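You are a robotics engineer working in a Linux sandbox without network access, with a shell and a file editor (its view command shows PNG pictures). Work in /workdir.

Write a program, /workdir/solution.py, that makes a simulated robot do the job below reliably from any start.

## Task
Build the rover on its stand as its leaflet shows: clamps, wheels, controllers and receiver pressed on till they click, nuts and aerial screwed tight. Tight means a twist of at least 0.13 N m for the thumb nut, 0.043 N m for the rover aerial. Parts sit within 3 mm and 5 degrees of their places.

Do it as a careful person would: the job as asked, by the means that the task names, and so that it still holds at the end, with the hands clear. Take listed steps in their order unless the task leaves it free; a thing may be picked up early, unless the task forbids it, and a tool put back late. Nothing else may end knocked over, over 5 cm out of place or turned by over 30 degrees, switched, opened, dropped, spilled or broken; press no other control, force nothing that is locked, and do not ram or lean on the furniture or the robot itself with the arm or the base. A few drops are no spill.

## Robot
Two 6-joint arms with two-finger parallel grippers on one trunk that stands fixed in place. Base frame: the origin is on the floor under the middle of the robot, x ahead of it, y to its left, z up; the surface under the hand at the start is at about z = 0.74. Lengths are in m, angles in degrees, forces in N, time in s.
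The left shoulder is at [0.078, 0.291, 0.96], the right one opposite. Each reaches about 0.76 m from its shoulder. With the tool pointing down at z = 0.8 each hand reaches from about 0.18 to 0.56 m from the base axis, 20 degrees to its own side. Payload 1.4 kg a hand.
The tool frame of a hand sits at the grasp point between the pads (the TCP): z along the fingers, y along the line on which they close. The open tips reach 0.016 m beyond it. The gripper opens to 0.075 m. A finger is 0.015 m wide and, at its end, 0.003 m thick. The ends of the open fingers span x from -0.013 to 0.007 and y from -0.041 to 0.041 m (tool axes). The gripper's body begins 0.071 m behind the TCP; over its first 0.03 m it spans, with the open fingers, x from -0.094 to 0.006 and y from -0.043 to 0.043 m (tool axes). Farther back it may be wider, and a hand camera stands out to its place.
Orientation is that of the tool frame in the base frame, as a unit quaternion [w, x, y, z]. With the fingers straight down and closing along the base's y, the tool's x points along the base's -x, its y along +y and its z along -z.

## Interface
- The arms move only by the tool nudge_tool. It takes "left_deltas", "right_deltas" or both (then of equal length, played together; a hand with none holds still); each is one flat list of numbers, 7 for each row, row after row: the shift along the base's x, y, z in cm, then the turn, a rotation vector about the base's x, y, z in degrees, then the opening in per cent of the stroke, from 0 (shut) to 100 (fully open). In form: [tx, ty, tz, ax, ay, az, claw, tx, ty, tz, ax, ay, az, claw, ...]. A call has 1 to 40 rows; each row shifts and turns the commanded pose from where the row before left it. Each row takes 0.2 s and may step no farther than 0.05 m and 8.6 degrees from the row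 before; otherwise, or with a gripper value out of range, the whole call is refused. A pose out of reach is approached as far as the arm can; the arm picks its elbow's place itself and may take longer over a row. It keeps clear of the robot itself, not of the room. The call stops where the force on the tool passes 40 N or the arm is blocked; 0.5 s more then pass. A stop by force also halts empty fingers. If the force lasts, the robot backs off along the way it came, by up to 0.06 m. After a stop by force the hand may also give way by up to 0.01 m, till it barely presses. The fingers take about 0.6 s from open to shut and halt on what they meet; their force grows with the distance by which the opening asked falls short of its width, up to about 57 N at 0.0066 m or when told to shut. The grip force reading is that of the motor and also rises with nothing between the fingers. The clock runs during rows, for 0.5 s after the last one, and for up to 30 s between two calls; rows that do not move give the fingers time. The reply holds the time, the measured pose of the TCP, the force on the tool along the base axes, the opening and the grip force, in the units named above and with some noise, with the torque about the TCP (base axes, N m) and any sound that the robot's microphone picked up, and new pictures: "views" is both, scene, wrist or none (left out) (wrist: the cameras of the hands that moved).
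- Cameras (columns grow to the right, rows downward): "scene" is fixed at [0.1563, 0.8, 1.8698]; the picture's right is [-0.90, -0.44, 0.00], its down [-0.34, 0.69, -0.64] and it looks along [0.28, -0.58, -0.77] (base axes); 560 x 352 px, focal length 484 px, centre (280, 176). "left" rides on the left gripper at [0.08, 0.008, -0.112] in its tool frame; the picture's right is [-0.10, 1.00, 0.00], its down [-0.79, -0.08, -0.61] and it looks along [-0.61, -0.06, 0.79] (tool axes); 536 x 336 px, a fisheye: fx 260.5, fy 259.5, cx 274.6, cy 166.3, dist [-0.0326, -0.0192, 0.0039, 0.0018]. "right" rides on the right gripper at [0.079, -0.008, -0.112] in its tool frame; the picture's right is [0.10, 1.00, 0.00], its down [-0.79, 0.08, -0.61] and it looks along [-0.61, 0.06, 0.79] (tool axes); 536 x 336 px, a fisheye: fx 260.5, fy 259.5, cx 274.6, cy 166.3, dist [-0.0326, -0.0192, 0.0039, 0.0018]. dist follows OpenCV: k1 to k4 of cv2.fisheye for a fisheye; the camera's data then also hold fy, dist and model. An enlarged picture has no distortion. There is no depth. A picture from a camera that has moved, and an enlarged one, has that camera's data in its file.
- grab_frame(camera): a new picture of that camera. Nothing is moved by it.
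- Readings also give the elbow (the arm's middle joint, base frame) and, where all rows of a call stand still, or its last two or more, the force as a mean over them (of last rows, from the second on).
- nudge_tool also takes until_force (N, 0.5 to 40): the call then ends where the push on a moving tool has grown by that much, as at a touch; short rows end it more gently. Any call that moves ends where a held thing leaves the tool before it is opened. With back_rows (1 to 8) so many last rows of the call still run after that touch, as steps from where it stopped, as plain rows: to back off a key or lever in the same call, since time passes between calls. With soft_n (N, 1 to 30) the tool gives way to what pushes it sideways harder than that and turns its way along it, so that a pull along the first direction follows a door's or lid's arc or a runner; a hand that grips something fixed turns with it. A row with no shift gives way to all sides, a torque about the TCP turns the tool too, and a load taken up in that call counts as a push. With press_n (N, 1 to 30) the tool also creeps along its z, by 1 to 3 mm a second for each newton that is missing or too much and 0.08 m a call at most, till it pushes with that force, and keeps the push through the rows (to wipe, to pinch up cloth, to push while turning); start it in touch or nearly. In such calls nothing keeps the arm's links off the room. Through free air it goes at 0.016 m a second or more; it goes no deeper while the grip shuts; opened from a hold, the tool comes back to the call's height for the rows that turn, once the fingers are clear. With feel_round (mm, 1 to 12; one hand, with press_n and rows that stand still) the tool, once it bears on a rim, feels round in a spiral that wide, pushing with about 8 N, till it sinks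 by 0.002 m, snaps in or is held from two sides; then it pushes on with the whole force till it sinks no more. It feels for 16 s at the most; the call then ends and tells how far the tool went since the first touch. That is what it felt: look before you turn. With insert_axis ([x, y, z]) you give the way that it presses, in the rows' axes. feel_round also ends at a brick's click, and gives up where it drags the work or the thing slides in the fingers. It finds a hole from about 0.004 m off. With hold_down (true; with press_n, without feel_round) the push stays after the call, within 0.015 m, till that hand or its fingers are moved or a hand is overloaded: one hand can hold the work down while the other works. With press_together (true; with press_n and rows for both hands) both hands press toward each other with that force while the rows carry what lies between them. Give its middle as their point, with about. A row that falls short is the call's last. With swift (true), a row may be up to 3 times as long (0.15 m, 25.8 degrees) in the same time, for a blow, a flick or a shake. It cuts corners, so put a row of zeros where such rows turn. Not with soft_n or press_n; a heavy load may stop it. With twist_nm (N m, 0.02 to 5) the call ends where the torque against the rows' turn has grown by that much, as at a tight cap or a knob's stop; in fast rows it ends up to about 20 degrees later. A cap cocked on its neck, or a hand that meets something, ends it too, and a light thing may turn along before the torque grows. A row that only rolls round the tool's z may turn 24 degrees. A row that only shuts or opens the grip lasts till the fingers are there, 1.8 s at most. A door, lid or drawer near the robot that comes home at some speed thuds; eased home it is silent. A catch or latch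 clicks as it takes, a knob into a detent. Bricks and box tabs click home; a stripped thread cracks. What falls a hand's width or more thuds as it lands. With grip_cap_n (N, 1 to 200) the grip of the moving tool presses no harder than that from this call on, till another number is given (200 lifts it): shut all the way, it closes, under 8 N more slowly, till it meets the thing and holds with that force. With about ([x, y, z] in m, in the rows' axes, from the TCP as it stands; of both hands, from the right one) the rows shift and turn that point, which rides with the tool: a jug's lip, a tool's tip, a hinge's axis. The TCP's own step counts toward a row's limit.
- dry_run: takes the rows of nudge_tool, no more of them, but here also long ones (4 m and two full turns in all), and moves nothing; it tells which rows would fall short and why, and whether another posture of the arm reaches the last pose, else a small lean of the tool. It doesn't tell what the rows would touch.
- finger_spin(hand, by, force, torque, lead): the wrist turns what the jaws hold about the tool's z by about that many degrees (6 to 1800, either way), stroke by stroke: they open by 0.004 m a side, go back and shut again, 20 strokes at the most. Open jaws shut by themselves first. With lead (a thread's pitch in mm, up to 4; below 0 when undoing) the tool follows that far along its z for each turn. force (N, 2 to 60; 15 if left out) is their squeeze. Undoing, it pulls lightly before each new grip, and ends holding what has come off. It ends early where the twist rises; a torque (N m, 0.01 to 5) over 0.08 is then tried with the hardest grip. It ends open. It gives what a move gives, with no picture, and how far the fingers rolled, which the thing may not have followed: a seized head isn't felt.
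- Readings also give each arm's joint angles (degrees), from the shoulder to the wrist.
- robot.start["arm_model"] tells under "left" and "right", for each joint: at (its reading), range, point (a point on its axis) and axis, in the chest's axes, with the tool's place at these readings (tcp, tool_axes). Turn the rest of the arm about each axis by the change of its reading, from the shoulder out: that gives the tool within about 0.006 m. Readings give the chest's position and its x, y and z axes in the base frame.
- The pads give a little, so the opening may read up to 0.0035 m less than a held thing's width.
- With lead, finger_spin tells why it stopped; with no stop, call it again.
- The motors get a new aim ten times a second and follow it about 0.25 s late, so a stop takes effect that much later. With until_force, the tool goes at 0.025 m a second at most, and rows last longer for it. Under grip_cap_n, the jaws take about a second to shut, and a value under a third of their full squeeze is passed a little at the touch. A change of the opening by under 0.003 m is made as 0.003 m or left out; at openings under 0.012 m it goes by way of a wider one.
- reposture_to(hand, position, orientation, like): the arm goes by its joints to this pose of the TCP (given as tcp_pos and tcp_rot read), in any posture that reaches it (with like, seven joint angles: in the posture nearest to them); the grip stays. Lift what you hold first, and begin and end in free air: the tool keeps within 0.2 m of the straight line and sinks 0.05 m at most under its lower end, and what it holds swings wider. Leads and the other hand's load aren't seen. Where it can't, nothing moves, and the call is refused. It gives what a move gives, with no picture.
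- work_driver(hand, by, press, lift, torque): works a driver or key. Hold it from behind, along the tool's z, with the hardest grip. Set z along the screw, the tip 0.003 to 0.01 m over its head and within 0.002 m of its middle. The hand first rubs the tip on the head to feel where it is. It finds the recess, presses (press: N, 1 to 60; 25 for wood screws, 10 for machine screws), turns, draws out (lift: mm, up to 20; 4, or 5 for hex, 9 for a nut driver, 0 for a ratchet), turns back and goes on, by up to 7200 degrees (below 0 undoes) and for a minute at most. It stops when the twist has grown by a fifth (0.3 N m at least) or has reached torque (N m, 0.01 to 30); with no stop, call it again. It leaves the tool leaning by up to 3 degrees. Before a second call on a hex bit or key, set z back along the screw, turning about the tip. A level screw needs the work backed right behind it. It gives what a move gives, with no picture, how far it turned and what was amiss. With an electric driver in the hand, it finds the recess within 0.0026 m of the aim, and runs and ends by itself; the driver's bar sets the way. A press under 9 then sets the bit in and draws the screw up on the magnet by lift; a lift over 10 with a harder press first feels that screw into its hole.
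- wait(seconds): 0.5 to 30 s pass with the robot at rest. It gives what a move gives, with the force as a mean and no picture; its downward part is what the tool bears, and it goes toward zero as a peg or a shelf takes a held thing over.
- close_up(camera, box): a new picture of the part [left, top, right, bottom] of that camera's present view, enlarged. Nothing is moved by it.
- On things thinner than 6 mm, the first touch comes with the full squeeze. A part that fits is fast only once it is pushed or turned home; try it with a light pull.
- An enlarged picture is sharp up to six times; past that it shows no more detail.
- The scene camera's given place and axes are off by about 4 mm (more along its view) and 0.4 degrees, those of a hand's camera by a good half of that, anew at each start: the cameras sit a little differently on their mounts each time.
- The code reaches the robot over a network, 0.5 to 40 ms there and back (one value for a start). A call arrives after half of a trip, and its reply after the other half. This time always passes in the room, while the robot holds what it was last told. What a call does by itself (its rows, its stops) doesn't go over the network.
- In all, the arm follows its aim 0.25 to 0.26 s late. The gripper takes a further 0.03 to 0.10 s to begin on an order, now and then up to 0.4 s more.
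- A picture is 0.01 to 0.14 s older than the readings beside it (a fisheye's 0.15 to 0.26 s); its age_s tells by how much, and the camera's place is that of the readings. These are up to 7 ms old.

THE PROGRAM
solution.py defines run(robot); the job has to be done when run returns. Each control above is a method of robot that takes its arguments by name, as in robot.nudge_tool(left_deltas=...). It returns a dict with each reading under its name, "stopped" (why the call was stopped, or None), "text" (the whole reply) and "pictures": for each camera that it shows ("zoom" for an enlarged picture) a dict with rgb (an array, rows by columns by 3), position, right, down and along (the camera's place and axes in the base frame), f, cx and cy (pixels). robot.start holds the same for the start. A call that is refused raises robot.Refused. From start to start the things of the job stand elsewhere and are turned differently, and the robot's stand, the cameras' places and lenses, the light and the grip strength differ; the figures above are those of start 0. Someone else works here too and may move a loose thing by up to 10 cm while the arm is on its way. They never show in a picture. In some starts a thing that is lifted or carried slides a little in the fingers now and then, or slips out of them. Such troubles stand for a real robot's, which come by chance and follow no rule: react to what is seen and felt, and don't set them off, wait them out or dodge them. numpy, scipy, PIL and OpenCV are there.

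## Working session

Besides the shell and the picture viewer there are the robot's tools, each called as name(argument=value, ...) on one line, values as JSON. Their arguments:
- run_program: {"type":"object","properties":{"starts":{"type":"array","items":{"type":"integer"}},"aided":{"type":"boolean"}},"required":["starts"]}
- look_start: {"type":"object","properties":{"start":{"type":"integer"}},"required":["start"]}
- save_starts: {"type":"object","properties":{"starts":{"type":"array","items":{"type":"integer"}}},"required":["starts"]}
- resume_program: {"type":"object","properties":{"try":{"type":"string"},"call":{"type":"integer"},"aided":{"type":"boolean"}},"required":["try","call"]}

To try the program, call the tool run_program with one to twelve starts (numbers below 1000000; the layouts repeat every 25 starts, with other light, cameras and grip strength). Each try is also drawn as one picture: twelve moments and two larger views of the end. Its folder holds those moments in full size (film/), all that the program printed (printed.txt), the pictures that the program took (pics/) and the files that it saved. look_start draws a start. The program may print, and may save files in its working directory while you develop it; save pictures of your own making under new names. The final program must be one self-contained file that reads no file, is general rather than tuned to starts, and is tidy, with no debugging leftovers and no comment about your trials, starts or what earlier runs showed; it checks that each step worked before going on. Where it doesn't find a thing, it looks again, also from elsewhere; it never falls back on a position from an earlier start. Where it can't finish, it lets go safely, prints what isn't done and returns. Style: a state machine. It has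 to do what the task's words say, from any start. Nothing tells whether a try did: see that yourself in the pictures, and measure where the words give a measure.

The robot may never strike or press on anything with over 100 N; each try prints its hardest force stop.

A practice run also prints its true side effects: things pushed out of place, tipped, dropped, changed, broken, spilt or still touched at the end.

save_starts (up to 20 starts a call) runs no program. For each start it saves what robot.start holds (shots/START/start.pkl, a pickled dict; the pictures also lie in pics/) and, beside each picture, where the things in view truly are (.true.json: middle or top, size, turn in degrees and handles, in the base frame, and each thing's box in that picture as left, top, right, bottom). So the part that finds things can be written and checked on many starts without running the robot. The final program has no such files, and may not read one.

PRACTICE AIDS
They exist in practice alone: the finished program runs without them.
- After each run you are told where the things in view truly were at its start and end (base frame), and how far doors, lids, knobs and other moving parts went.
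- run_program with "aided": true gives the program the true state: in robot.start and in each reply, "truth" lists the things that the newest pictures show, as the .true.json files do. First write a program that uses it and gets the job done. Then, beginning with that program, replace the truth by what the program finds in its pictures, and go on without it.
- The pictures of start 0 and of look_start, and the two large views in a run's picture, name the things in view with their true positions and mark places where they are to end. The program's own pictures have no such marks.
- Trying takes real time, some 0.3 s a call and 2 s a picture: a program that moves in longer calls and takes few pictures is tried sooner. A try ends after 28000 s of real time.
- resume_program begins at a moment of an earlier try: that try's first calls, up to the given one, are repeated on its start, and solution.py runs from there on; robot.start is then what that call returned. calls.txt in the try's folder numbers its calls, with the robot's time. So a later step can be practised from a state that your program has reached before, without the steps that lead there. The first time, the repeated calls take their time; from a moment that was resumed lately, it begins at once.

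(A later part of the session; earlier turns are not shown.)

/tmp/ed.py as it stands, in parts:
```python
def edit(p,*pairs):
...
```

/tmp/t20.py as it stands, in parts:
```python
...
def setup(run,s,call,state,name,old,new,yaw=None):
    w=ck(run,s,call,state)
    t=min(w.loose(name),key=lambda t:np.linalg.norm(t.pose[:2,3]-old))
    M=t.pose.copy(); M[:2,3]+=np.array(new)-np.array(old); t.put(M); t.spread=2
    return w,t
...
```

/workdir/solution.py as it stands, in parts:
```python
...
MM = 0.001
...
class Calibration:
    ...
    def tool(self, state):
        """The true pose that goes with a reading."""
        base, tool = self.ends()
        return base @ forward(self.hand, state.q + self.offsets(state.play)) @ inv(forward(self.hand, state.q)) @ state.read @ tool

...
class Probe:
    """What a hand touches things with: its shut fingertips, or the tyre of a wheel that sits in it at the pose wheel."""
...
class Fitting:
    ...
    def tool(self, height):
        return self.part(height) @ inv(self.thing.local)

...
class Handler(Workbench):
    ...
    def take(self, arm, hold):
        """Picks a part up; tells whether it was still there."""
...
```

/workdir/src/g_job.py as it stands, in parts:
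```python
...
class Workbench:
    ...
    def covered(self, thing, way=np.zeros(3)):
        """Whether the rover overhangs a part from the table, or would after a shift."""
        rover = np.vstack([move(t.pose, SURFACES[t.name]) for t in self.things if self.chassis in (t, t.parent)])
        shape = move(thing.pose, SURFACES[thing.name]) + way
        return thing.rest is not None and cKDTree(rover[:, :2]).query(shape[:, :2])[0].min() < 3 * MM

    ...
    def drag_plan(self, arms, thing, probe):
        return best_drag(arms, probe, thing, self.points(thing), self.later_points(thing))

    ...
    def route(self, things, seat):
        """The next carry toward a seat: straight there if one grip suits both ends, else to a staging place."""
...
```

```bash
cd /workdir; cat src/g_job.py
```

```text
from f_plan import *  #dev


# ---------------------------------------------------------------- the job

WALL_BESIDE_CHASSIS = 0.61
PARK, ASIDE = np.array([[0, -50, 110, 85, 90, 0.0], [-70, 45, 55, 45, 90, 0]])
BENCH_MIDDLE = np.array([0.56, -0.08])
STANCES = ((25, 0, 0), (25, 0, 70), (35, 35, 30), (55, 0, 0), (40, 0, 0, 0.22), (35, -35, -30), (25, 0, -70), (10, 0, 0))
SEARCH_ORDER = (('chassis',), ('rack',), ('holder', 'deck', 'battery'),
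                ('clamp', 'motor', 'nut', 'controller', 'receiver', 'wheel', 'aerial'))
SWEEP = [(x, y) for i, y in enumerate((-0.09, -0.27, -0.45, 0.09, 0.27, 0.45)) for x in (0.34, 0.53, 0.72)[::(-1) ** i]]
THREADS = {'nut': SimpleNamespace(length=4.6, pitch=0.8, tight=0.13, grip=50),
           'aerial': SimpleNamespace(length=3.5, pitch=0.8, tight=0.043, grip=28)}


class Seat:
    """A part's place on its base. The part comes from the side way, can first touch at the height rim (mm), is in
    its seat below the height inside, and is then left to rest, pressed till it clicks, poked or squeezed home, or
    screwed down."""

    def __init__(self, name, base, home, rim, inside, finish='rest', way=(0, 0, 1), poses=None):
        self.name, self.base, self.home, self.poses = name, base, home, poses or [home]
        self.rim, self.inside, self.finish, self.way = rim * MM, inside * MM, finish, np.array(way, float)
        self.sway = ((0,), (0,))
        self.thing, self.fast, self.done = None, False, False


def motor_seat(x, side):
    """A motor comes down a little too far out, to pass the socket, and then moves in, to pass the wall."""
    seat = Seat('motor', 'chassis', shift(x, side * 35.4, 10) @ pose(rz(90 * side) @ ry(90)), SOCKET_TOP, 2.5)
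    seat.sway = ((16.5, 18.5), (-0.6, 1.4))
    return seat


def clamp_seat(x):
    """A clamp is held with a finger under it, so it is left with its peg half in, leaning away from the hand."""
    poses = [shift(x, 0, SOCKET_TOP - 3.8) @ pose(ry(10) @ rx(side)) @ shift(z=12) @ CROSS for side in (-4, 4)]
    return Seat('clamp', 'chassis', shift(x, 0, SOCKET_TOP) @ CROSS, 5, -0.7, 'poke', poses=poses)


def wheel_seat(x, side):
    """A wheel is slid onto its shaft with a finger behind it, for which there is room only a little short of home."""
    home = shift(x, side * 63, 10) @ pose(rz(90 - 90 * side) @ rx(-90))
    return Seat('wheel', 'chassis', home, 10, 3.5, 'squeeze', (0, side, 0), [shift(y=2 * side) @ home])


def screw_seat(name, x, foot, top):
    """A threaded part is left where its thread begins."""
    start = foot + THREADS[name].length
    return Seat(name, 'deck', shift(x, 0, foot), top - start, (top - start) / 2, 'screw', poses=[shift(x, 0, start)])


def leaflet():
    """The steps in the leaflet's order; within a step, the far places come first."""
    corners = list(itertools.product((AXLE, -AXLE), (1, -1)))
    return [*[motor_seat(x, s) for x, s in corners], clamp_seat(AXLE), clamp_seat(-AXLE),
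            *[wheel_seat(x, s) for x, s in corners],
            Seat('battery', 'chassis', np.eye(4), 5.4, 3.7),
            Seat('deck', 'chassis', shift(z=POST_TOP), STUD_TOP - POST_TOP, 3),
            *[screw_seat('nut', x, DECK_FLOOR, STUD_TOP - POST_TOP) for x in (POST, -POST)],
            *[Seat('controller', 'deck', shift(x, 0, DECK_FLOOR + 1) @ CROSS, 3.3, 3, 'click') for x in (CONTROLLER_X, -CONTROLLER_X)],
            Seat('receiver', 'deck', shift(RECEIVER_X, 0, DECK_FLOOR + 1) @ CROSS, 3.3, 3, 'click'),
            screw_seat('aerial', MAST, MAST_FOOT, MAST_TOP)]


class Workbench:
    """The two arms and what is known of the things before them, with the basic moves and looks."""

    def __init__(self, robot):
        self.robot, self.arms = robot, [Arm(hand, robot) for hand in SIDE]
        self.arms[0].other, self.arms[1].other = self.arms[::-1]
        self.things, self.frame, self.refuted, self.seats = [], [], [], leaflet()

    @property
    def chassis(self):
        return self.frame[0]

    def loose(self, name):
        return [t for t in self.things if t.name == name and t.parent is None]

    def missing(self):
        return [name for name in KINDS if sum(t.name == name for t in self.things) < KINDS[name].count]

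    def points(self, *without):
        return np.vstack([move(t.pose, SURFACES[t.name]) for t in self.things if t not in without and t.parent not in self.arms])

    def stuck(self, name):
        """The parts of a kind that were left askew on their seats, to be taken anew."""
        return [t for t in self.loose(name) if t.rest is None]

    def later_points(self, thing):
        """What will stand round a part by its turn: all that does now, and the parts fitted earlier with their ways in."""
        earlier = itertools.takewhile(lambda seat: seat.name != thing.name, self.seats)
        return np.vstack([self.points(thing)] + [
            move(self.chassis.pose @ nudged(seat.home, d * seat.way), SURFACES[seat.name])
            for seat in earlier if seat.base == 'chassis' and not seat.done for d in (0, 0.02 * (1 - seat.way[2]))])

    def covered(self, thing, way=np.zeros(3)):
        """Whether the rover overhangs a part from the table, or would after a shift."""
        rover = np.vstack([move(t.pose, SURFACES[t.name]) for t in self.things if self.chassis in (t, t.parent)])
        shape = move(thing.pose, SURFACES[thing.name]) + way
        return thing.rest is not None and cKDTree(rover[:, :2]).query(shape[:, :2])[0].min() < 3 * MM

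    def bodies(self, view, *without):
        """All that may hide something in a view."""
        back = inv(view.pose)
        near = [t for t in self.things if t not in without
                and view.inside(view.pixel(move(back @ t.pose, SURFACES[t.name][::5])), -10).any()]
        hands = []
        if hasattr(view, 'arm'):
            other = view.arm.other
            hands = [(fingers(round(view.width, 4)), view.tool), (fingers(round(other.width, 4)), back @ other.pose)]
        return [(t.solids, back @ t.pose) for t in near] + hands

    # ------------------------------------------------------------ moving

    def travel(self, arm, M, still=1):
        """Goes to M by the joints, with the other arm out of the way."""
        self.park(arm.other)
        self.swing(arm, M, still)

    def park(self, arm, posture=PARK):
        if np.abs(inverse(arm.hand, arm.aim) - posture).max() > 15:
            self.swing(arm, arm.at(posture), 0)

    def swing(self, arm, M, still):
        """Keeps hand and load off the wall and high enough over all that stands on the table, with the elbow bent."""
        shape = hand_shape(STROKE)[2]
        if arm.load:
            shape = np.vstack([shape, move(arm.load.local, SURFACES[arm.load.name][::10])])
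        ceiling = max(TABLE + HEADROOM, self.points()[:, 2].max() + 0.02 if self.things else 0)
        start, end = arm.q, arm.joints(M)
        path = []
        for q in np.linspace(start, end, int(np.abs(end - start).max() / 6) + 2):
            P = arm.at(q)
            P = nudged(P, (0, max(0, -arm.wall_gap(P)), max(0, ceiling - move(P, shape)[:, 2].min())))
            path.append(arm.at(np.clip(arm.joints(P, min(q[2], ELBOW_STEADY)), LOW, HIGH)))
        arm.sag, arm.adrift = arm.sag / 2, arm.adrift or arm.rows > MOST_ROWS
        arm.follow(path + [M], still)

    def viewpoint(self, arm, target, lean, side=0.0, roll=0.0, distance=0.11):
        """A tool pose that shows the target, leaned as asked or as much more as the arm's reach needs."""
        for more in range(0, 60, 5):
            R = tool_axes(heading(target - shoulder(arm.hand)), lean + more, side) @ rz(roll)
            M = pose(R, target - distance * R[:, 2])
            M[2, 3] += max(0, TABLE + HEADROOM - move(M, hand_shape(STROKE)[2])[:, 2].min())
            if arm.room(M) > 4:
                return M
        return None

    def openness(self, arm, M, points, without=None):
        """The share of the points that nothing hides from the hand's camera at the tool pose M."""
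        back = inv(M @ arm.mount)
        points = move(back, points)
        bodies = [(t.solids, back @ t.pose) for t in self.things if t is not without and t.parent not in self.arms]
        return np.mean(cast(bodies, points / points[:, 2:])[0] > points[:, 2] - 2 * MM)

    def viewpoints(self, points, without=None, distance=0.11):
        """The arms and tool poses that show the points, best first."""
        found, target = [], points.mean(0)
        for arm, (side, roll) in itertools.product(self.arms, ((0, 0), (0, 90), (0, -90), (30, 0), (-30, 0))):
            M = self.viewpoint(arm, target, 20, side, roll, distance)
            if M is not None:
                cost = np.linalg.norm(target - shoulder(arm.hand)) + (abs(roll) + abs(side)) / 600 + arm.strain(M, 90)
                found.append((self.openness(arm, M, points, without) - cost, arm, M))
        return [f[1:] for f in sorted(found, key=lambda f: -f[0])]

    # ------------------------------------------------------------ looking

    def sight_chassis(self, view, tries=12):
        """The chassis's pose as a hand's view shows it, or None. The arm's calibration learns from the sight."""
        calibration, known = view.arm.calibration, self.chassis.pose
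        solids = self.chassis.solids + [s.moved(t.local) for t in self.frame[1:] for s in t.solids]
        guess, others = inv(view.pose) @ known, self.bodies(view, *self.frame)
        covariance = 2 * calibration.doubt(view, known)
        fit = locate(view, solids, guess, covariance + doubt([0.1] * 3 + [0.4] * 3), others, tries)
        if fit.found < 0.6:
            fit = max(fit, locate(view, solids, guess, covariance + doubt([0.7] * 3 + [3] * 3), others, 60), key=Fit.merit)
        trace('chassis', view, fit, solids, others, guess)  #dev
        if fit.found < 0.45:
            return None
        calibration.add(view, known, fit)
        view.pose = calibration.camera(view)
        return view.pose @ fit.pose

    def measure_camera(self, arm):
        """Finds how the camera sits on the hand from how it sees the fingers."""
        arm.open_to(0.03)
        view = arm.look(move(arm.pose, np.array([0, 0, -0.005])), 0.04)
        solids = fingers(round(view.width, 4), 'grey')
        fit = locate(view, solids, view.tool, doubt([0.2, 0.2, 0.2, 2, 2, 4], inv(view.tool)))
        trace('fingers', view, fit, solids, (), view.tool)  #dev
        arm.open_to(STROKE, 3)
        if fit.found > 0.4:
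            tip = np.array([0, 0, 0.01])
            arm.calibration.camera_shift = tip - move(inv(view.tool) @ fit.pose, tip)

    def calibrate(self, arm):
        """Looks at the chassis from many sides; returns how often it was found."""
        target = move(self.chassis.pose, np.array([0, 0, 0.01]))
        seen = 0
        for stance in STANCES:
            M = self.viewpoint(arm, target, *stance)
            if M is not None:
                self.travel(arm, M, 2)
                if not arm.calibration.sights:
                    self.measure_camera(arm)
                seen += self.sight_chassis(arm.look(target, 0.125), 150 if seen < 3 else 40) is not None
        return seen

    def add(self, thing, view):
        """Notes a thing with what it holds. The wheels stand in their racks as they will sit on that side of the rover."""
        self.things.append(thing)
        say('   found', thing.name, thing.pose[:3, 3] / MM, thing.merit)  #dev
        if thing.name == 'chassis':
            thing.put(pose(rz(heading(thing.pose[:, 0])), (*thing.pose[:2, 3], TABLE + STAND)))
            self.frame = [thing]
            for arm in self.arms:
                arm.wall = thing.pose[1, 3] - WALL_BESIDE_CHASSIS
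        seen = inv(view.pose) @ thing.pose
        for name, M in sorted(CONTENTS.get(thing.name, []), key=lambda held: -paint_match(view, MODELS[held[0]], seen @ held[1], ())):
            turn = 180 if name == 'wheel' and thing.pose[1, 3] < self.chassis.pose[1, 3] else 0
            part = Thing(name, thing.pose @ M @ pose(ry(turn)), rest=pose(M[:3, :3], UP * M[2, 3]))
            part.home, part.evidence = thing, part.evidence + 1.5
            self.things = [t for t in self.things if t not in self.loose(name) or not (t.doubtful or overlap(t, part))]
            self.things += [part] if name in self.missing() else []

    def credible(self, thing):
        """The leaflet behind the chassis shows pictures of the parts, and other work lies to the left: a find there
        has to be plain. So has one that a closer look has refuted before."""
        x, y = (thing.pose - self.chassis.pose)[:2, 3] if self.frame else (0, 0)
        elsewhere = x > (0.18 if abs(y) < 0.2 else 0.25) or y > 0.53
        refuted = [t.merit + 0.1 for t in self.refuted if t.name == thing.name and overlap(t, thing)]
        return thing.merit > max([0.75 if elsewhere else 0.28, *refuted])

    def discover(self, view):
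        """Notes all missing things that a view shows."""
        for names in SEARCH_ORDER:
            if self.frame or 'chassis' in names:
                wanted = [name for name in names if name in self.missing()]
                for thing in detect(view, wanted, self.things, self.bodies(view), self.credible):
                    self.add(thing, view)

    def step_aside(self, arm, choice):
        """Leaves an arm folded up or stretches it out to its side, whichever hides less from the scene camera; each
        further choice takes the other."""
        eye = np.array(self.robot.start['pictures']['scene']['position'])

        def hiding(q):
            joints = [frame[:3, 3] for frame in links(arm.hand, q)]
            body = np.vstack([np.linspace(a, b, 6) for a, b in zip(joints, joints[1:])])
            shadow = eye + (body - eye) * (eye[2] - TABLE) / np.maximum(eye[2] - body[:, 2:], MM)
            return -min(np.linalg.norm(shadow[:, :2] - BENCH_MIDDLE, axis=1).min(), 0.22)

        postures = sorted((q for q in (PARK, ASIDE) if q is PARK or arm.wall_gap(arm.at(q)) > 0.1), key=hiding)
        self.park(arm)
        self.park(arm, postures[choice % len(postures)])

    def look_from_above(self, choice=0):
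        for arm in self.arms:
            self.step_aside(arm, choice)
        view = overview(self.robot)
        keep(f'overview{len(self.things) or ""}', (view.rgb, view.f, view.centre, view.pose))  #dev
        for arm in self.arms:
            self.park(arm)
        self.discover(view)

    def look_round(self, point, radius=0.06):
        """Looks for missing things round a point on the table, with a hand's camera."""
        point = np.r_[point[:2], TABLE + 0.008]
        ring = np.array([point + r * radius * rz(a)[:, 0] for r in (0.3, 1) for a in range(0, 360, 30)])
        for arm, M in self.viewpoints(ring, distance=0.18)[:1]:
            arm.claw = 100.0
            self.travel(arm, M, 2)
            view = arm.look(point, 0.17)
            self.frame and trace('round', view, Fit(inv(view.pose) @ self.chassis.pose), self.chassis.solids[:2], (), inv(view.pose) @ self.chassis.pose)  #dev
            self.discover(view)

    def sweep(self, names):
        """Looks over the whole table, patch by patch, until none of these kinds is missing."""
        for x, y in SWEEP:
            if set(names) & set(self.missing()):
                self.look_round((x, self.chassis.pose[1, 3] + y))

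    # ------------------------------------------------------------ planning

    def staging_places(self, thing):
        """Poses on free parts of the table where a part can be laid down to be taken anew."""
        shape, around = SURFACES[thing.name][::7], cKDTree(self.points(thing)[:, :2])
        sort, middle, places = KINDS[thing.name], self.chassis.pose[1, 3], []
        for yaw in range(0, 20 if thing.name in THREADS else sort.period, 20):
            spots = [pose(rz(yaw), (x, middle + y, TABLE)) @ sort.rests[0]
                     for x in np.arange(0.32, 0.57, 0.04) for y in np.arange(-0.42, 0.33, 0.04)]
            places += [M for M in spots if around.query(move(M, shape)[:, :2], distance_upper_bound=0.022)[0].min() > 1]
        return places[::1 + len(places) // 250]

    def base_of(self, seat):
        return next(t for t in self.frame if t.name == seat.base)

    def targets(self, seat):
        M, around = self.base_of(seat).pose, self.points(seat.thing, *self.stuck(seat.name))
        return [Station(seat.name, M @ P, around, M[:3, :3] @ seat.way, turning=seat.finish == 'screw') for P in seat.poses]

    def sources(self, things, skews, around=None):
        """The stations of loose parts; at a skew, the shutting fingers are left to turn the part by that much."""
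        return [Station(t.name, t.pose @ level(t.pose) @ pose(rz(skew)) @ inv(level(t.pose)),
                        self.points(t) if around is None else around, thing=t, skewed=skew != 0)
                for t in things for skew in skews if not (skew and t.home)]

    def awkward(self, thing):
        """Whether a loose part will be out of reach by its turn, or in the way before it."""
        later = self.later_points(thing)
        if cKDTree(later[len(self.points(thing)):]).query(move(thing.pose, SURFACES[thing.name]))[0].min() < 4 * MM:
            return True
        return not any(station.can_take(self.arms) for station in self.sources([thing], (0, -15, 15), later))

    def way_from_under(self, arm):
        """The level shift that best takes a gripped part out from under the rover, past all that stands round it."""
        around, shape = self.points(), move(arm.load.pose, SURFACES[arm.load.name])[::3]
        near, ways = cKDTree(around), [d * rz(a)[:, 0] for d in (0.015, 0.03, 0.05, 0.08) for a in range(0, 360, 15)]

        def ease(way):
            rooms = [min(near.query(shape + k * way)[0].min(), clearance(nudged(arm.pose, k * way), arm.width, around), 4 * MM)
                     for k in (0.2, 0.4, 0.6, 0.8, 1)]
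            return min(rooms) + np.mean(rooms) - 0.02 * np.linalg.norm(way) + MM * min(arm.room(nudged(arm.pose, way)), 0)

        return max((way for way in ways if not self.covered(arm.load, 0.8 * way)), key=ease, default=np.zeros(3))

    def drag_plan(self, arms, thing, probe):
        return best_drag(arms, probe, thing, self.points(thing), self.later_points(thing))

    def rake_for(self, thing):
        """How to take a wheel so that it stands far out of the fingers and its tyre can drag a part."""
        stations = self.sources([t for t in self.loose('wheel') if t is not thing], (0,))
        for arm in sorted(self.arms, key=lambda arm: np.linalg.norm(thing.pose[:3, 3] - shoulder(arm.hand))):
            holds = filter(None, (station.hold(arm, g) for station in stations for g in range(len(GRIPS['wheel']))))
            for hold in sorted(holds, key=lambda h: h.cost - (inv(h.tool) @ h.part)[2, 3] / (5 * MM))[:3]:
                if self.drag_plan([arm], thing, Probe(inv(hold.tool) @ hold.part)):
                    return SimpleNamespace(arm=arm, take=hold, leave=hold, staged=False)
        raise Trouble(f'the {thing.name} is out of reach')

    def by_stage(self, sources, targets):
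        """The best carry of a part to a staging place from which it can go to one of the targets."""
        thing, found = sources[0].thing, []
        around = self.points(thing)
        stages = [Station(thing.name, P, around, UP) for P in self.staging_places(thing)]
        costs = [hope(self.arms, sources, [s]) + hope(self.arms, [s], targets) for s in stages]
        for i in np.argsort(costs)[:min(np.isfinite(costs).sum(), 12)]:
            first = best_carry(self.arms, sources, [stages[i]])
            second = first and best_carry(self.arms, [Station(thing.name, stages[i].pose, around)], targets)
            if second:
                first.cost, first.staged = first.cost + second.cost, True
                found.append(first)
            if len(found) == 4:
                break
        return cheapest(found)

    def route(self, things, seat):
        """The next carry toward a seat: straight there if one grip suits both ends, else to a staging place."""
        targets = self.targets(seat)
        for skews in ((0,), (-15, 15), (-30, 30)):
            sources = [s for s in self.sources(things, skews) if s.can_take(self.arms)]
            direct = [s for s in sources if s.thing.rest is not None]
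            best = best_carry(self.arms, direct, targets) if direct else None
            if best and best.cost < 4:
                return best
            for source in sorted(sources, key=lambda s: min(s.strain(arm).min() for arm in self.arms)):
                best = cheapest([best, self.by_stage([source], targets)])
                if best:
                    return best
        return None
```

```bash
cd /workdir; sed -n 1,330p src/h_skills.py
```

```text
from g_job import *  #dev


# ---------------------------------------------------------------- handling parts

SQUEEZE = {'aerial': 25, 'nut': 25}
LIGHT_GRIP, MOST_SLIDE = 10, 13
FENCED = ('battery', 'controller', 'receiver')
CORNERS = np.array([(1, 1), (1, -1), (-1, 1), (-1, -1)])
ROUND = ('wheel', 'nut', 'aerial')


def size_of(thing):
    return np.linalg.norm(SURFACES[thing.name], axis=1).max()


class Fitting:
    """The moves that bring a held part into its seat: goal is its pose there, way the side from which it comes."""

    def __init__(self, arm, seat, hold, base):
        self.arm, self.seat, self.thing, self.goal = arm, seat, arm.load, hold.part
        self.in_base, self.in_hand, self.way = inv(base) @ hold.part, inv(hold.tool) @ hold.part, base[:3, :3] @ seat.way
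        self.pecks, self.offset, self.sighted = 0, np.zeros(3), False

    def sight_line(self):
        """The direction across the way in along which the camera looks, and so tells places worst."""
        ray = (self.goal - self.arm.pose @ self.arm.mount)[:3, 3]
        ray -= self.way * (ray @ self.way)
        return ray / np.linalg.norm(ray)

    def entered(self):
        return -5 * MM < self.height() < self.seat.inside

    def part(self, height):
        return nudged(self.goal @ shift(z=np.interp(height / MM, *self.seat.sway)), height * self.way + self.offset)

    def tool(self, height):
        return self.part(height) @ inv(self.thing.local)

    def height(self):
        return (self.thing.pose - self.goal)[:3, 3] @ self.way

    def aside(self):
        return (self.thing.pose - self.part(self.height()))[:3, 3]

    def hover(self, height):
        self.arm.line(self.tool(height), 0.004, 0)
        self.arm.settle(self.tool(height), 0.7 + 1.5 * np.abs(self.way), self.thing.local)

    def push(self, force, inward=0.0):
        """Pushes the part toward its seat, and back along its own axis."""
        self.arm.lean_on(self.arm.pose, -force * self.way - inward * self.goal[:3, 2], self.thing.pose[:3, 3], still=0)

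    def advance(self):
        """Moves the part in until it is home or stuck. A motor that rests on the wall is slid off it."""
        while self.height() > MM:
            target = max(self.height() - 7 * MM, -2.5 * MM)
            self.arm.follow([self.tool(h) for h in np.linspace(self.height(), target, 5)[1:]], 0)
            say('     advance', self.height() / MM, self.aside() / MM)  #dev
            on_wall = self.seat.name == 'motor' and abs(self.height() / MM - WALL_TOP) < 2.7
            for force in ((0.7, 2.5), (2.5, 1.5)) if on_wall else ((3,),):
                if self.height() > target + 3.5 * MM:
                    self.push(*force)
                    say('     pushed ', force, self.height() / MM, self.aside() / MM)  #dev
            if self.height() > target + 3.5 * MM:
                return

    def peck(self, tries):
        """Sets the part in. Where it meets a rim, it is lifted and set down anew, ever farther round the aim."""
        for _ in range(tries):
            line = self.sight_line()
            axes = np.array([1.6 * line, 0.7 * np.cross(self.way, line)])
            self.offset = np.clip(0.35 * (self.pecks - 1), 0, 2.5) * MM * rz(137 * self.pecks)[:2, 0] @ axes
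            self.pecks += 1
            self.hover(min(self.height(), self.seat.rim) + 3.5 * MM)
            self.advance()
            if self.height() < max(self.seat.inside, MM):
                return
            self.arm.allow_for(-self.aside())

    def tilted(self, corner, share, inset, height):
        """The tool's pose with a corner of the part dipped by a share of the full tilt, at an inset and a height from its place."""
        size = self.thing.solids[0].corners[:, :2].max(0)
        point, slopes = np.r_[size * corner, 0], np.degrees(2 * MM / size) * corner
        M = pose(rx(-share * slopes[1]) @ ry(share * slopes[0]), point - inset * np.r_[corner, 0] + UP * height)
        return self.goal @ M @ pose(None, -point) @ inv(self.thing.local)

    def corners(self):
        """The part's corners that the arm can dip without stretching out, those farthest from the hand first."""
        arm, toward = self.arm, (self.goal[:3, :3].T @ self.arm.pose[:3, 2])[:2]
        least = min(arm.room(self.tool(0), ELBOW_STEADY - 8) - 1, 0)
        corners = [c for c in CORNERS if arm.room(self.tilted(c, 1, 0, 0), ELBOW_STEADY - 8) > least]
        return sorted(corners, key=lambda corner: -corner @ toward)[:2]

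    def tip_in(self, corner):
        """Dips one corner of a flat-bottomed part into its fence, pushes it into the fence's corner and lays it flat."""
        arm, rim, tool = self.arm, self.seat.rim, functools.partial(self.tilted, corner)
        point, outward = np.r_[self.thing.solids[0].corners[:, :2].max(0) * corner, 0], np.r_[corner, 0]
        arm.line(nudged(arm.pose, UP * max(rim + 2 * MM - self.height(), 0)), still=0)
        arm.line(tool(1, 1.8 * MM, rim + 2 * MM), 0.005, 0)
        arm.settle(tool(1, 1.8 * MM, rim + 2 * MM), (1, 1, 1.3), self.thing.local @ pose(None, point))
        arm.line(tool(1, 1.8 * MM, rim - 3.5 * MM), 0.002, 0)
        say('     dipped', move(inv(self.goal) @ self.thing.pose, point) / MM - point / MM)  #dev
        sideways, at = self.goal[:3, :3] @ outward * 1.3, move(self.goal, point)
        arm.lean_on(tool(1, 0, rim - 3 * MM), sideways, at, steps=3, still=0)
        say('     cornered', move(inv(self.goal) @ self.thing.pose, point) / MM - point / MM)  #dev
        arm.send([arm.pushing(tool(k, 0, rim - 3 * MM), sideways - 2.5 * (1 - k) * UP, at) for k in np.linspace(0.85, 0, 6)])
        say('     flat', six_numbers(inv(self.goal) @ self.thing.pose))  #dev
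        arm.send([arm.pushing(self.tool(0), 0.5 * sideways - 3.5 * UP, self.goal[:3, 3], twist)
                  for twist in (0.2, 0.2, -0.2, -0.2, 0)])
        say('     twisted', six_numbers(inv(self.goal) @ self.thing.pose))  #dev

    def caught(self):
        """Whether a threaded part sits over its stud: leaned on from two sides, it stays where it is."""
        start, line, places = self.arm.pose, self.sight_line(), []
        for side in (1, -1):
            self.arm.lean_on(start, 2 * side * line - UP, self.thing.pose[:3, 3], steps=4, still=0)
            places.append(self.thing.pose[:3, 3])
        middle = nudged(start, np.mean(places, axis=0) - move(start @ self.thing.local, np.zeros(3)))
        self.arm.lean_on(middle, -UP, self.thing.pose[:3, 3], still=0)
        say('     caught', (places[0] - places[1]) / MM, self.height() / MM, self.aside() / MM)  #dev
        return abs((places[0] - places[1]) @ line) < 5 * MM

    def start_thread(self):
        """Gives a threaded part its first clockwise turn, with a light grip; tells whether it then sits on its stud."""
        arm = self.arm
        if not self.caught():
            return False
        arm.popped = False
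        arm.open_to(0, 1, grip_cap_n=LIGHT_GRIP)
        axis, start = pose(None, self.thing.pose[:3, 3]), arm.pose
        arm.follow([nudged(axis @ pose(rz(-a)) @ inv(axis) @ start, -2.5 * MM * UP) for a in range(5, FIRST_TURN + 1, 5)])
        if arm.popped and not self.caught():
            arm.open_to(0, 1, grip_cap_n=SQUEEZE[self.thing.name])
            return False
        return True


class Handler(Workbench):
    """Takes parts, lays them down, fits and fastens them."""

    def sight(self, thing, view, guess, covariance, tries=30):
        """A thing's pose as a view shows it near a guess, and how sure that is."""
        others, guess = self.bodies(view, thing), inv(view.pose) @ guess
        fit = locate(view, thing.solids, guess, covariance, others, tries)
        trace(thing.name, view, fit, thing.solids, others, guess, likelihood(view, thing.solids, fit, others))  #dev
        spin = heading((inv(guess) @ fit.pose)[:, 0]) if thing.name in ROUND else 0
        return view.pose @ fit.pose @ pose(rz(-spin)), likelihood(view, thing.solids, fit, others)

    def resting(self, thing):
        """How a loose thing should lie, going by where it was last seen, and how far it may differ from that."""
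        M, rest, far = thing.pose, thing.rest, thing.spread
        racks = [t for t in self.things if t.name == 'rack' and t not in (thing, thing.home)]
        under = [move(inv(t.pose) @ M, SURFACES[thing.name])[:, :2] / MM - (53, 0) for t in racks]
        if rest is None or any((np.abs(p) < (86, 48)).all(1).any() for p in under):
            return M, doubt([2, 2, far / 2 + 1, far, far, 2.5], level(M))
        M = pose(rz(heading((M @ inv(rest))[:, 0])), (*M[:2, 3], TABLE + rest[2, 3])) @ pose(rest[:3, :3])
        height = 0.7 + 3 * np.linalg.norm((M - self.chassis.pose)[:3, 3])
        return M, doubt([0.4, 0.4, far / 2 + 1, far, far, height], level(M))

    def right_way_round(self, thing, view, M, sure):
        """A sighted pose and how sure it is; or the same turned round, if the looks so far speak for that."""
        middle, back = move(M, thing.solids[0].centre), inv(view.pose)
        turned = pose(rz(180), middle) @ pose(None, -middle) @ M
        evidence = spokes(view, back @ M) if thing.name == 'wheel' else favours(
            view, thing.solids, back @ M, back @ turned, self.bodies(view, thing))
        say('   evidence', thing.name, thing.evidence, evidence)  #dev
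        total = min(thing.evidence, 1.5) + evidence
        if total < 0:
            M, sure = self.sight(thing, view, turned, doubt([1, 1, 2, 2, 2, 1.5], level(turned)), 8)
        return M, sure, abs(total)

    def refresh(self, thing, view, least=0.36):
        """Takes a loose thing's pose from a view; tells whether it was found there."""
        if thing.name == 'aerial' and thing.home and self.refresh(thing.home, view):
            guess = thing.home.pose @ thing.rest
            M, sure = self.sight(thing, view, guess, doubt([1.5, 1.5, 0.5, 1, 1, 0.4], level(guess)))
        else:
            guess, covariance = self.resting(thing)
            misread = view.arm.calibration.doubt(view, guess)
            M, sure = self.sight(thing, view, guess, misread + covariance)
            if sure < 0.55 and thing.name in GRIPS:
                askew = self.sight(thing, view, guess, misread + doubt([7, 7, 12, 10, 10, 3], level(guess)), 70)
                M, sure = askew if askew[1] > max(sure + 0.15, 0.6) else (M, sure)
        evidence = thing.evidence
        if thing.name in ALIKE_BOTH_WAYS and sure > 0.25:
            M, sure, evidence = self.right_way_round(thing, view, M, sure)
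        if sure < max(least, 0.5 * (thing.name == 'wheel'), 0.44 * thing.doubtful):
            return False
        for t in self.things:
            if t.home is thing and t.spread > 4:
                t.put(M @ inv(thing.pose) @ t.pose)
        thing.put(M)
        thing.spread, thing.evidence = 2.0, evidence
        return True

    def in_sight(self, arm, M, thing):
        return self.openness(arm, M, move(thing.pose, SURFACES[thing.name][::9]), thing)

    def inspect(self, thing, carry=None):
        """Looks at a part and its neighbours, if it can from the side that the hand will come from; tells whether it is there."""
        stances = []
        if carry:
            M = nudged(carry.take.tool, -0.09 * carry.take.tool[:3, 2])
            M[2, 3] += max(0, TABLE + HEADROOM - move(M, hand_shape(STROKE)[2])[:, 2].min())
            usable = carry.arm.room(M) > 2 and carry.arm.strain(M, 90) < 1 and self.in_sight(carry.arm, M, thing) > 0.6
            stances = [(carry.arm, M)] if usable else []
        found = False
        for k, (arm, M) in enumerate((stances + self.viewpoints(move(thing.pose, SURFACES[thing.name][::9]), thing))[:6]):
            arm.claw = 100.0
            self.travel(arm, M, 2)
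            view = arm.look(thing.pose[:3, 3], 0.11)
            for t in self.things:
                if t.parent is None and t not in (self.chassis, thing) and t.spread > 4 \
                        and view.inside(view.pixel(move(inv(view.pose), t.pose[:3, 3])), 30):
                    self.refresh(t, view, 0.5)
            found |= self.refresh(thing, view)
            if thing.evidence > 0.45 if found else k == 1:
                break
        return found

    def last_look(self, arm, thing):
        """Looks at a part from just before it, unless something hides it; tells whether it is still there."""
        return self.in_sight(arm, arm.pose, thing) < 0.45 or self.refresh(thing, arm.look(thing.pose[:3, 3], size_of(thing) + 0.02))

    def take(self, arm, hold):
        """Picks a part up; tells whether it was still there."""
        thing, way = hold.thing, way_out(hold.tool)
        tool_in_part, likeness = inv(thing.pose) @ hold.tool, inv(thing.pose) @ hold.part
        arm.claw = 100 * hold.opening / STROKE
        arm.tried.append(hold.tool)
        above = nudged(hold.tool, HOVER * way)
        if np.abs(gap(arm.pose, above)[:3]).max() > 25 or np.abs(gap(arm.pose, above)[3:5]).max() > 90:
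            self.travel(arm, above, 0)
        else:
            arm.line(nudged(above, UP * 0.01), 0.025, 0)
        arm.line(nudged(hold.tool, 0.7 * HOVER * way), still=2)
        if not self.last_look(arm, thing):
            return False
        if np.linalg.norm(gap(hold.tool, thing.pose @ tool_in_part)[:3]) > 40:
            raise Trouble(f'the {thing.name} lies otherwise than it seemed')
        self.pinch(arm, hold, thing.pose @ tool_in_part, thing.pose @ likeness, way)
        if self.covered(thing):
            say('   UNDER', self.way_from_under(arm) / MM)  #dev
            arm.line(nudged(arm.pose, self.way_from_under(arm) + UP * 4 * MM), 0.005, 0)
        arm.line(nudged(arm.pose, UP * 0.015), 0.005, 0)
        arm.line(nudged(arm.pose, UP * 0.03), still=2)
        self.feel_load(arm.look(thing.pose[:3, 3], size_of(thing) + 0.01))
        return True

    def pinch(self, arm, hold, tool, part, way):
        """Comes along a way to the pose tool and shuts on the part, which the fingers then set straight."""
        thing = hold.thing
        arm.follow([nudged(tool, k * HOVER * way) for k in (0.55, 0.55, 0.4, 0.25, 0.1, 0)], 0)
        arm.settle(tool, (1.2, 1.2, 1.3), tries=4)
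        if np.abs(gap(tool, arm.pose)[3:]).max() > 7:
            raise Trouble(f'the hand does not get to the {thing.name}')
        arm.open_to(0, 4, grip_cap_n=SQUEEZE.get(thing.name, 200))
        say('   grip', arm.width / MM, 'for', hold.width / MM, gap(tool, arm.pose))  #dev
        if not -3 * MM < arm.width - hold.width < 4 * MM:
            thing.spread = 5.0
            raise Trouble(f'the fingers missed the {thing.name}')
        miss = six_numbers(inv(tool) @ arm.pose) * (0, 1, 0, 1, 0, 1)
        thing.put(arm.pose @ inv(tool @ small_pose(miss)) @ part, arm)
        arm.load, thing.gripped, hold.tool, hold.part = thing, thing.local, arm.pose, thing.pose

    def feel_load(self, view):
        """Takes from a hand's view how its part sits in the fingers: as it was gripped, unless it has plainly slid."""
        arm, thing = view.arm, view.arm.load
        if self.in_sight(arm, arm.pose, thing) < 0.15:
            return
        at, pitch = inv(thing.gripped) @ pose(None, PAD), 1 if thing.name in THREADS else 3
        best = self.sight(thing, view, arm.pose @ thing.gripped, doubt([0.7, pitch, 0.7, 1, 0.5, 1], at), 15)
        for sigmas, tries, below, gain in (([1.2, 6, 1.2, 2.5, 0.7, 2.5], 20, 0.85, 0.04), ([2, 10, 2, 4, 1, 4], 50, 0.45, 0.06)):
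            if best[1] < below:
                slid = self.sight(thing, view, thing.pose, doubt(sigmas, at), tries)
                far = np.linalg.norm(gap(thing.pose @ at, slid[0] @ at)[3:]) > 2.5 * sigmas[3]
                if slid[1] > max(best[1] + gain + 0.15 * far, 0.36):
                    best, thing.gripped = slid, inv(arm.pose) @ slid[0]
        if best[1] > 0.28:
            thing.put(best[0], arm)

    def draw_back(self, arm, opening):
        """Eases off, opens the fingers and takes them away."""
        start = arm.pose
        arm.line(start, still=0)
        arm.open_to(opening, 2)
        arm.follow([nudged(start, d * MM * way_out(start)) for d in (3, 7, 12, 20, 32, 45)], 2)

    def let_go(self, arm, opening, parent=None):
        arm.load.put(arm.load.pose, parent)
        arm.load = None
        self.draw_back(arm, opening)

    def resting_tool(self, arm, hold):
        """The tool's pose for laying its part down: with the part level, unless it has slid too far for that."""
        local, shape = arm.load.local, SURFACES[arm.load.name]
        tool = hold.part @ inv(local)
        if arm.load.home or arm.room(tool, LOW[2]) > -2 and clearance(tool, arm.width, self.points()) > -2 * MM:
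            return tool
        return nudged(hold.tool, UP * (move(hold.part, shape)[:, 2].min() - move(hold.tool @ local, shape)[:, 2].min()))

    def lay_down(self, arm, hold):
        thing = arm.load
        self.travel(arm, nudged(self.resting_tool(arm, hold), UP * 0.04), 2)
        self.feel_load(arm.look(thing.pose[:3, 3], size_of(thing) + 0.01))
        tool = self.resting_tool(arm, hold)
        for _ in range(4):
            arm.line(nudged(tool, UP * 0.015), still=0)
            arm.settle(nudged(tool, UP * 0.015), (1, 1, 3), thing.local, tries=3 if thing.home else 0)
            arm.line(nudged(tool, -UP * 3 * MM), 0.005)
            if gap(tool, arm.pose)[5] < 4:
                break
        self.let_go(arm, hold.opening)
        thing.spread = 4.0

    def drag(self, arms, thing, probe):
        """Drags a part that no grip can reach to a nearer or freer place; tells whether there was a way to."""
        plan = self.drag_plan(arms, thing, probe)
        if plan is None:
            return False
        (arm, path, force), before = plan, thing.pose
        arm.claw = 0.0
        self.travel(arm, nudged(path[0], UP * 0.028), 2)
        self.last_look(arm, thing)
        path = nudged(path, (thing.pose - before)[:3, 3])
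        start, ahead = path[0], move(path[-1], PAD) - move(path[0], PAD)
        above, ahead = nudged(start, UP * (4 if force else 11) * MM), ahead / np.linalg.norm(ahead)
        arm.tried.append(start)
        arm.line(above, 0.008, 0)
```

```bash
cd /workdir/dev; cat > /tmp/e5.py <<'EOF'
from ed import edit
edit('g_job.py',
("""        return thing.rest is not None and cKDTree(rover[:, :2]).query(shape[:, :2])[0].min() < 3 * MM
""","""        return thing.rest is not None and not thing.home and cKDTree(rover[:, :2]).query(shape[:, :2])[0].min() < 3 * MM
"""))
EOF
PYTHONPATH=. python /tmp/e5.py; cd /workdir; cat > /tmp/t23.py <<'EOF'
exec(open('/tmp/t20.py').read().split("if __name__")[0])
w,t=setup('036',112,268,'check','clamp',(0.409,-0.126),(0.467,-0.078)); w.stranded=[]
print('covered',w.covered(t), 'others covered',[o.name for o in w.things if o.parent is None and o is not w.chassis and o is not t and w.covered(o)])
r=w.route([t],w.seats[5])
if r:
    print(r.arm.hand,r.staged,r.cost,np.degrees(np.arccos(-r.take.tool[2,2])))
    a=r.arm; print([k for k in vars(a)])
else:
    print('no route'); p=w.drag_plan(w.arms,t,Probe()); print(' drag',p and (p[0].hand,p[2],(p[1][-1]-p[1][0])[:3,3]/MM))
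EOF
time python /tmp/t23.py; sed 's/^ONLY={}/ONLY={12:[0,1,2,3,4,5]}/' dev/full.py > solution.py; cat solution.py | head -5
```

```text
covered True others covered []
right True 0.7685042431725935 29.74910940144908
['hand', 'robot', 'calibration', 'play', 'yaw', 'claw', 'load', 'sag', 'clicked', 'popped', 'lens', 'read', 'q', 'width', 'force', 'torque', 'aim', 'adrift', 'rows', 'other', 'tried', 'wall', 'mount']
import sys; sys.path.insert(0,'/workdir/dev')
from harness import *
from i_machine import *
ONLY={12:[0,1,2,3,4,5]}
def run(robot):
real	0m4.747s
user	0m5.612s
sys	0m0.151s
```

run_program(starts=[312])

```text
start 312: the program ran to its end; ended at 646 s after 385 calls; force stops 0; side effects: none; picture: runs/040_start312/film.png
truly, at the start (base frame, m): gear motor middle [0.438, 0.152, 0.75], turned 114.0 degrees; gear motor middle [0.403, -0.222, 0.75], turned 118.0 degrees; gear motor middle [0.543, 0.154, 0.75], turned 85.0 degrees; gear motor middle [0.639, -0.13, 0.75], turned 124.0 degrees; rover battery middle [0.31, 0.352, 0.749], turned -16.0 degrees; rover deck middle [0.376, -0.413, 0.747], turned 20.0 degrees; rover wheel middle [0.481, 0.226, 0.772], turned 114.0 degrees; rover wheel middle [0.532, -0.301, 0.772], turned 93.0 degrees; rover wheel middle [0.481, 0.278, 0.772], turned 114.0 degrees; rover wheel middle [0.52, -0.352, 0.772], turned 93.0 degrees; motor clamp middle [0.771, 0.226, 0.748], turned -82.0 degrees; thumb nut middle [0.334, 0.043, 0.746], turned 150.0 degrees; motor clamp middle [0.409, -0.126, 0.748], turned 168.0 degrees; thumb nut middle [0.561, -0.136, 0.746], turned -35.0 degrees; motor controller middle [0.479, -0.441, 0.748], turned -132.0 degrees; motor controller middle [0.492, -0.161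, 0.748], turned 1.0 degrees
truly, at the end (base frame, m): gear motor middle [0.612, 0.009, 0.783], turned 110.0 degrees; gear motor middle [0.612, -0.06, 0.783], turned 69.0 degrees; gear motor middle [0.489, 0.01, 0.783], turned 111.0 degrees; gear motor middle [0.489, -0.059, 0.783], turned 69.0 degrees; rover battery middle [0.31, 0.352, 0.749], turned -16.0 degrees; rover deck middle [0.376, -0.413, 0.747], turned 20.0 degrees; rover wheel middle [0.481, 0.226, 0.772], turned 114.0 degrees; rover wheel middle [0.532, -0.301, 0.772], turned 93.0 degrees; rover wheel middle [0.481, 0.278, 0.772], turned 114.0 degrees; rover wheel middle [0.52, -0.352, 0.772], turned 93.0 degrees; motor clamp middle [0.488, -0.025, 0.792], turned 90.0 degrees; thumb nut middle [0.334, 0.043, 0.746], turned 150.0 degrees; motor clamp middle [0.612, -0.026, 0.792], turned 89.0 degrees; thumb nut middle [0.561, -0.136, 0.746], turned -35.0 degrees; motor controller middle [0.479, -0.441, 0.748], turned -132.0 degrees; motor controller middle [0.492, -0.161, 0.748], turned 1.0 degrees
The motor is in its place.
The motor is in its place.
The motor is in its place.
The motor is in its place.
The clamp is in its place.
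The clamp is in its place.
The rover is built.
```

```bash
cd /workdir; cp /tmp/solution_B.py solution.py; ls runs/040_start312 | head -20; f=$(ls runs/040_start312/*.txt runs/040_start312/*.log 2>/dev/null); echo $f; grep -n "STATE\|UNDER\|found\|ROUTE\|TROUBLE\|grip " runs/040_start312/log* | tail -60
```

```text
calls.txt
ck
film
film.png
log.txt
overview.pkl
overview21.pkl
pics
printed.txt
solution.py
tr
runs/040_start312/calls.txt runs/040_start312/log.txt runs/040_start312/printed.txt
292:[301 493s]   see clamp found 0.81 sure 0.77 surprise 19.4 moved [ -3.27  23.86  -2.69  11.04  -0.08 -11.28]
294:[306 507s]   see chassis found 0.73 sure 0.0 surprise 6.1 moved [ 0.02  0.09 -0.23  0.9   0.53  0.31]
295:[306 507s]   see clamp found 0.79 sure 0.75 surprise 0.3 moved [ 1.01 -0.01  0.63  0.14  0.08  0.43]
297:[306 507s] STATE fasten 4 clamp
298:[309 511s]   see chassis found 0.77 sure 0.0 surprise 3.8 moved [ 0.08  0.05 -0.14  0.21  0.8   0.63]
303:[319 528s] STATE check 4 clamp
304:[321 529s]   see chassis found 0.72 sure 0.0 surprise 3.5 moved [ 0.16 -0.   -0.01  0.04  1.1   0.48]
305:[321 529s]   see clamp found 0.79 sure 0.75 surprise 1.2 moved [ 0.67 -0.01  0.21  0.1  -0.06 -0.63]
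307:[321 529s] STATE accept 4 clamp
308:[321 529s] STATE choose 4 clamp
309:[321 529s] STATE plan 5 clamp
310:[321 529s]    ROUTE left 8.8 staged 1.22 [640.97 248.56 747.12]
311:[321 529s] STATE inspect 5 clamp
312:[324 542s]   see clamp found 0.8 sure 0.75 surprise 0.5 moved [ 0.03 -0.06 -0.29 -3.14  1.33 -0.64]
314:[324 542s] STATE plan 5 clamp
315:[324 542s]    ROUTE left 8.8 staged 1.19 [637.83 249.89 747.36]
316:[324 542s] STATE take 5 clamp
317:[328 547s]   see clamp found 0.79 sure 0.71 surprise 3.3 moved [ 0.34  0.09  0.4   1.59 -2.37 -1.29]
319:[331 552s]    grip 8.1 for 8.8 [-0.29  0.19  0.11  0.81 -0.42  0.23]
320:[335 555s]   see clamp found 0.91 sure 0.76 surprise 1.9 moved [-0.24 -0.23  0.47  0.05  0.49  0.24]
321:[335 555s]   see clamp found 0.91 sure 0.77 surprise 0.8 moved [-0.25 -0.22  0.49  0.06  0.48  0.24]
322:[335 555s] STATE stage 5 clamp
323:[337 561s]   see clamp found 0.8 sure 0.69 surprise 2.5 moved [-0.29 -0.05  0.57  0.27  0.44  0.37]
324:[337 561s]   see clamp found 0.81 sure 0.69 surprise 0.1 moved [0.02 0.09 0.14 0.05 0.01 0.13]
325:[342 569s] STATE plan 5 clamp
326:[342 569s]    ROUTE right 8.8  0.61 [ 400.42 -159.94  749.09]
327:[342 569s] STATE inspect 5 clamp
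328:[345 578s]   see controller found 0.64 sure 0.44 surprise 1.7 moved [ 0.04  0.01  1.03 -2.88 -2.56  1.4 ]
329:[345 578s]   see controller found 0.68 sure 0.47 surprise 1.4 moved [ 1.93 -1.66  1.   -3.16 -2.51  3.08]
330:[345 578s]   see clamp found 0.95 sure 0.51 surprise 3.7 moved [ 0.13 -0.74  0.01 -0.48  0.17  0.57]
331:[345 578s]   see clamp found 0.96 sure 0.54 surprise 1.0 moved [ 6.1  -2.43  0.07 -0.27  0.73  1.46]
333:[345 578s] STATE plan 5 clamp
334:[345 578s]    ROUTE right 8.8  0.61 [ 399.94 -159.77  748.57]
335:[345 578s] STATE take 5 clamp
336:[348 582s]   see clamp found 0.95 sure 0.51 surprise 0.2 moved [ 0.01 -0.02 -0.    0.42 -0.34  0.44]
337:[348 582s]   see clamp found 0.96 sure 0.53 surprise 0.3 moved [-1.31 -2.53 -0.07  0.7  -0.47  1.09]
339:[351 587s]    grip 8.0 for 8.8 [-0.09 -0.17 -0.08  0.39 -0.37  0.08]
340:[354 590s]   see clamp found 0.98 sure 0.56 surprise 2.9 moved [ 0.03 -0.98 -0.21 -0.22 -0.35  0.23]
341:[354 590s]   see clamp found 0.98 sure 0.56 surprise 1.2 moved [-0.1  -1.06 -0.22 -0.22 -0.36  0.31]
342:[354 590s] STATE fit 5 clamp
343:[357 600s]   see clamp found 0.91 sure 0.72 surprise 4.7 moved [ 0.85 -0.19  3.31  3.33  0.92 -0.19]
344:[357 600s]   see clamp found 0.9 sure 0.73 surprise 1.4 moved [ 0.61 -0.08  2.19  4.05  0.56 -0.72]
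345:[357 600s]   see chassis found 0.64 sure 0.0 surprise 1.0 moved [ 0.36  0.02 -0.33  0.12 -1.06 -1.36]
347:[359 603s]   see clamp found 0.71 sure 0.66 surprise 5.5 moved [-0.15 -1.02 -0.49  0.57  1.02  0.68]
348:[359 603s]   see clamp found 0.73 sure 0.7 surprise 5.1 moved [ 0.95  1.35  5.37  2.45  1.4  -1.34]
349:[359 603s]   see chassis found 0.63 sure 0.0 surprise 8.4 moved [ 0.21 -0.14 -0.2  -1.08 -0.65  0.27]
354:[368 612s]   see clamp found 0.76 sure 0.71 surprise 5.6 moved [-0.2   0.21 -0.46  0.49  0.76  1.08]
355:[368 612s]   see clamp found 0.85 sure 0.81 surprise 23.8 moved [ 1.5  -3.89  5.79 12.33  1.24 -2.71]
356:[368 612s]   see chassis found 0.57 sure 0.0 surprise 0.8 moved [ 0.25 -0.1  -0.35 -0.11 -2.02  0.1 ]
358:[371 618s] STATE check 5 clamp
359:[372 618s]   see chassis found 0.5 sure 0.0 surprise 0.3 moved [ 0.31  0.06 -0.12 -0.79 -0.53  0.04]
360:[372 618s]   see clamp found 0.69 sure 0.65 surprise 2.0 moved [ 0.21 -2.99  0.68 -0.47  0.08 -1.86]
362:[372 618s] STATE fasten 5 clamp
363:[374 624s]   see chassis found 0.69 sure 0.0 surprise 3.0 moved [ 0.03  0.04 -0.22  0.01 -0.4  -0.5 ]
368:[383 640s] STATE check 5 clamp
369:[384 640s]   see chassis found 0.71 sure 0.0 surprise 2.1 moved [ 0.03  0.04 -0.17  0.02  0.25  0.03]
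370:[384 640s]   see clamp found 0.73 sure 0.7 surprise 0.8 moved [ 0.44 -0.39  0.25 -0.14 -0.16  0.06]
372:[384 640s] STATE accept 5 clamp
373:[384 640s] STATE choose 5 clamp
374:[384 640s] STATE finish None None
```

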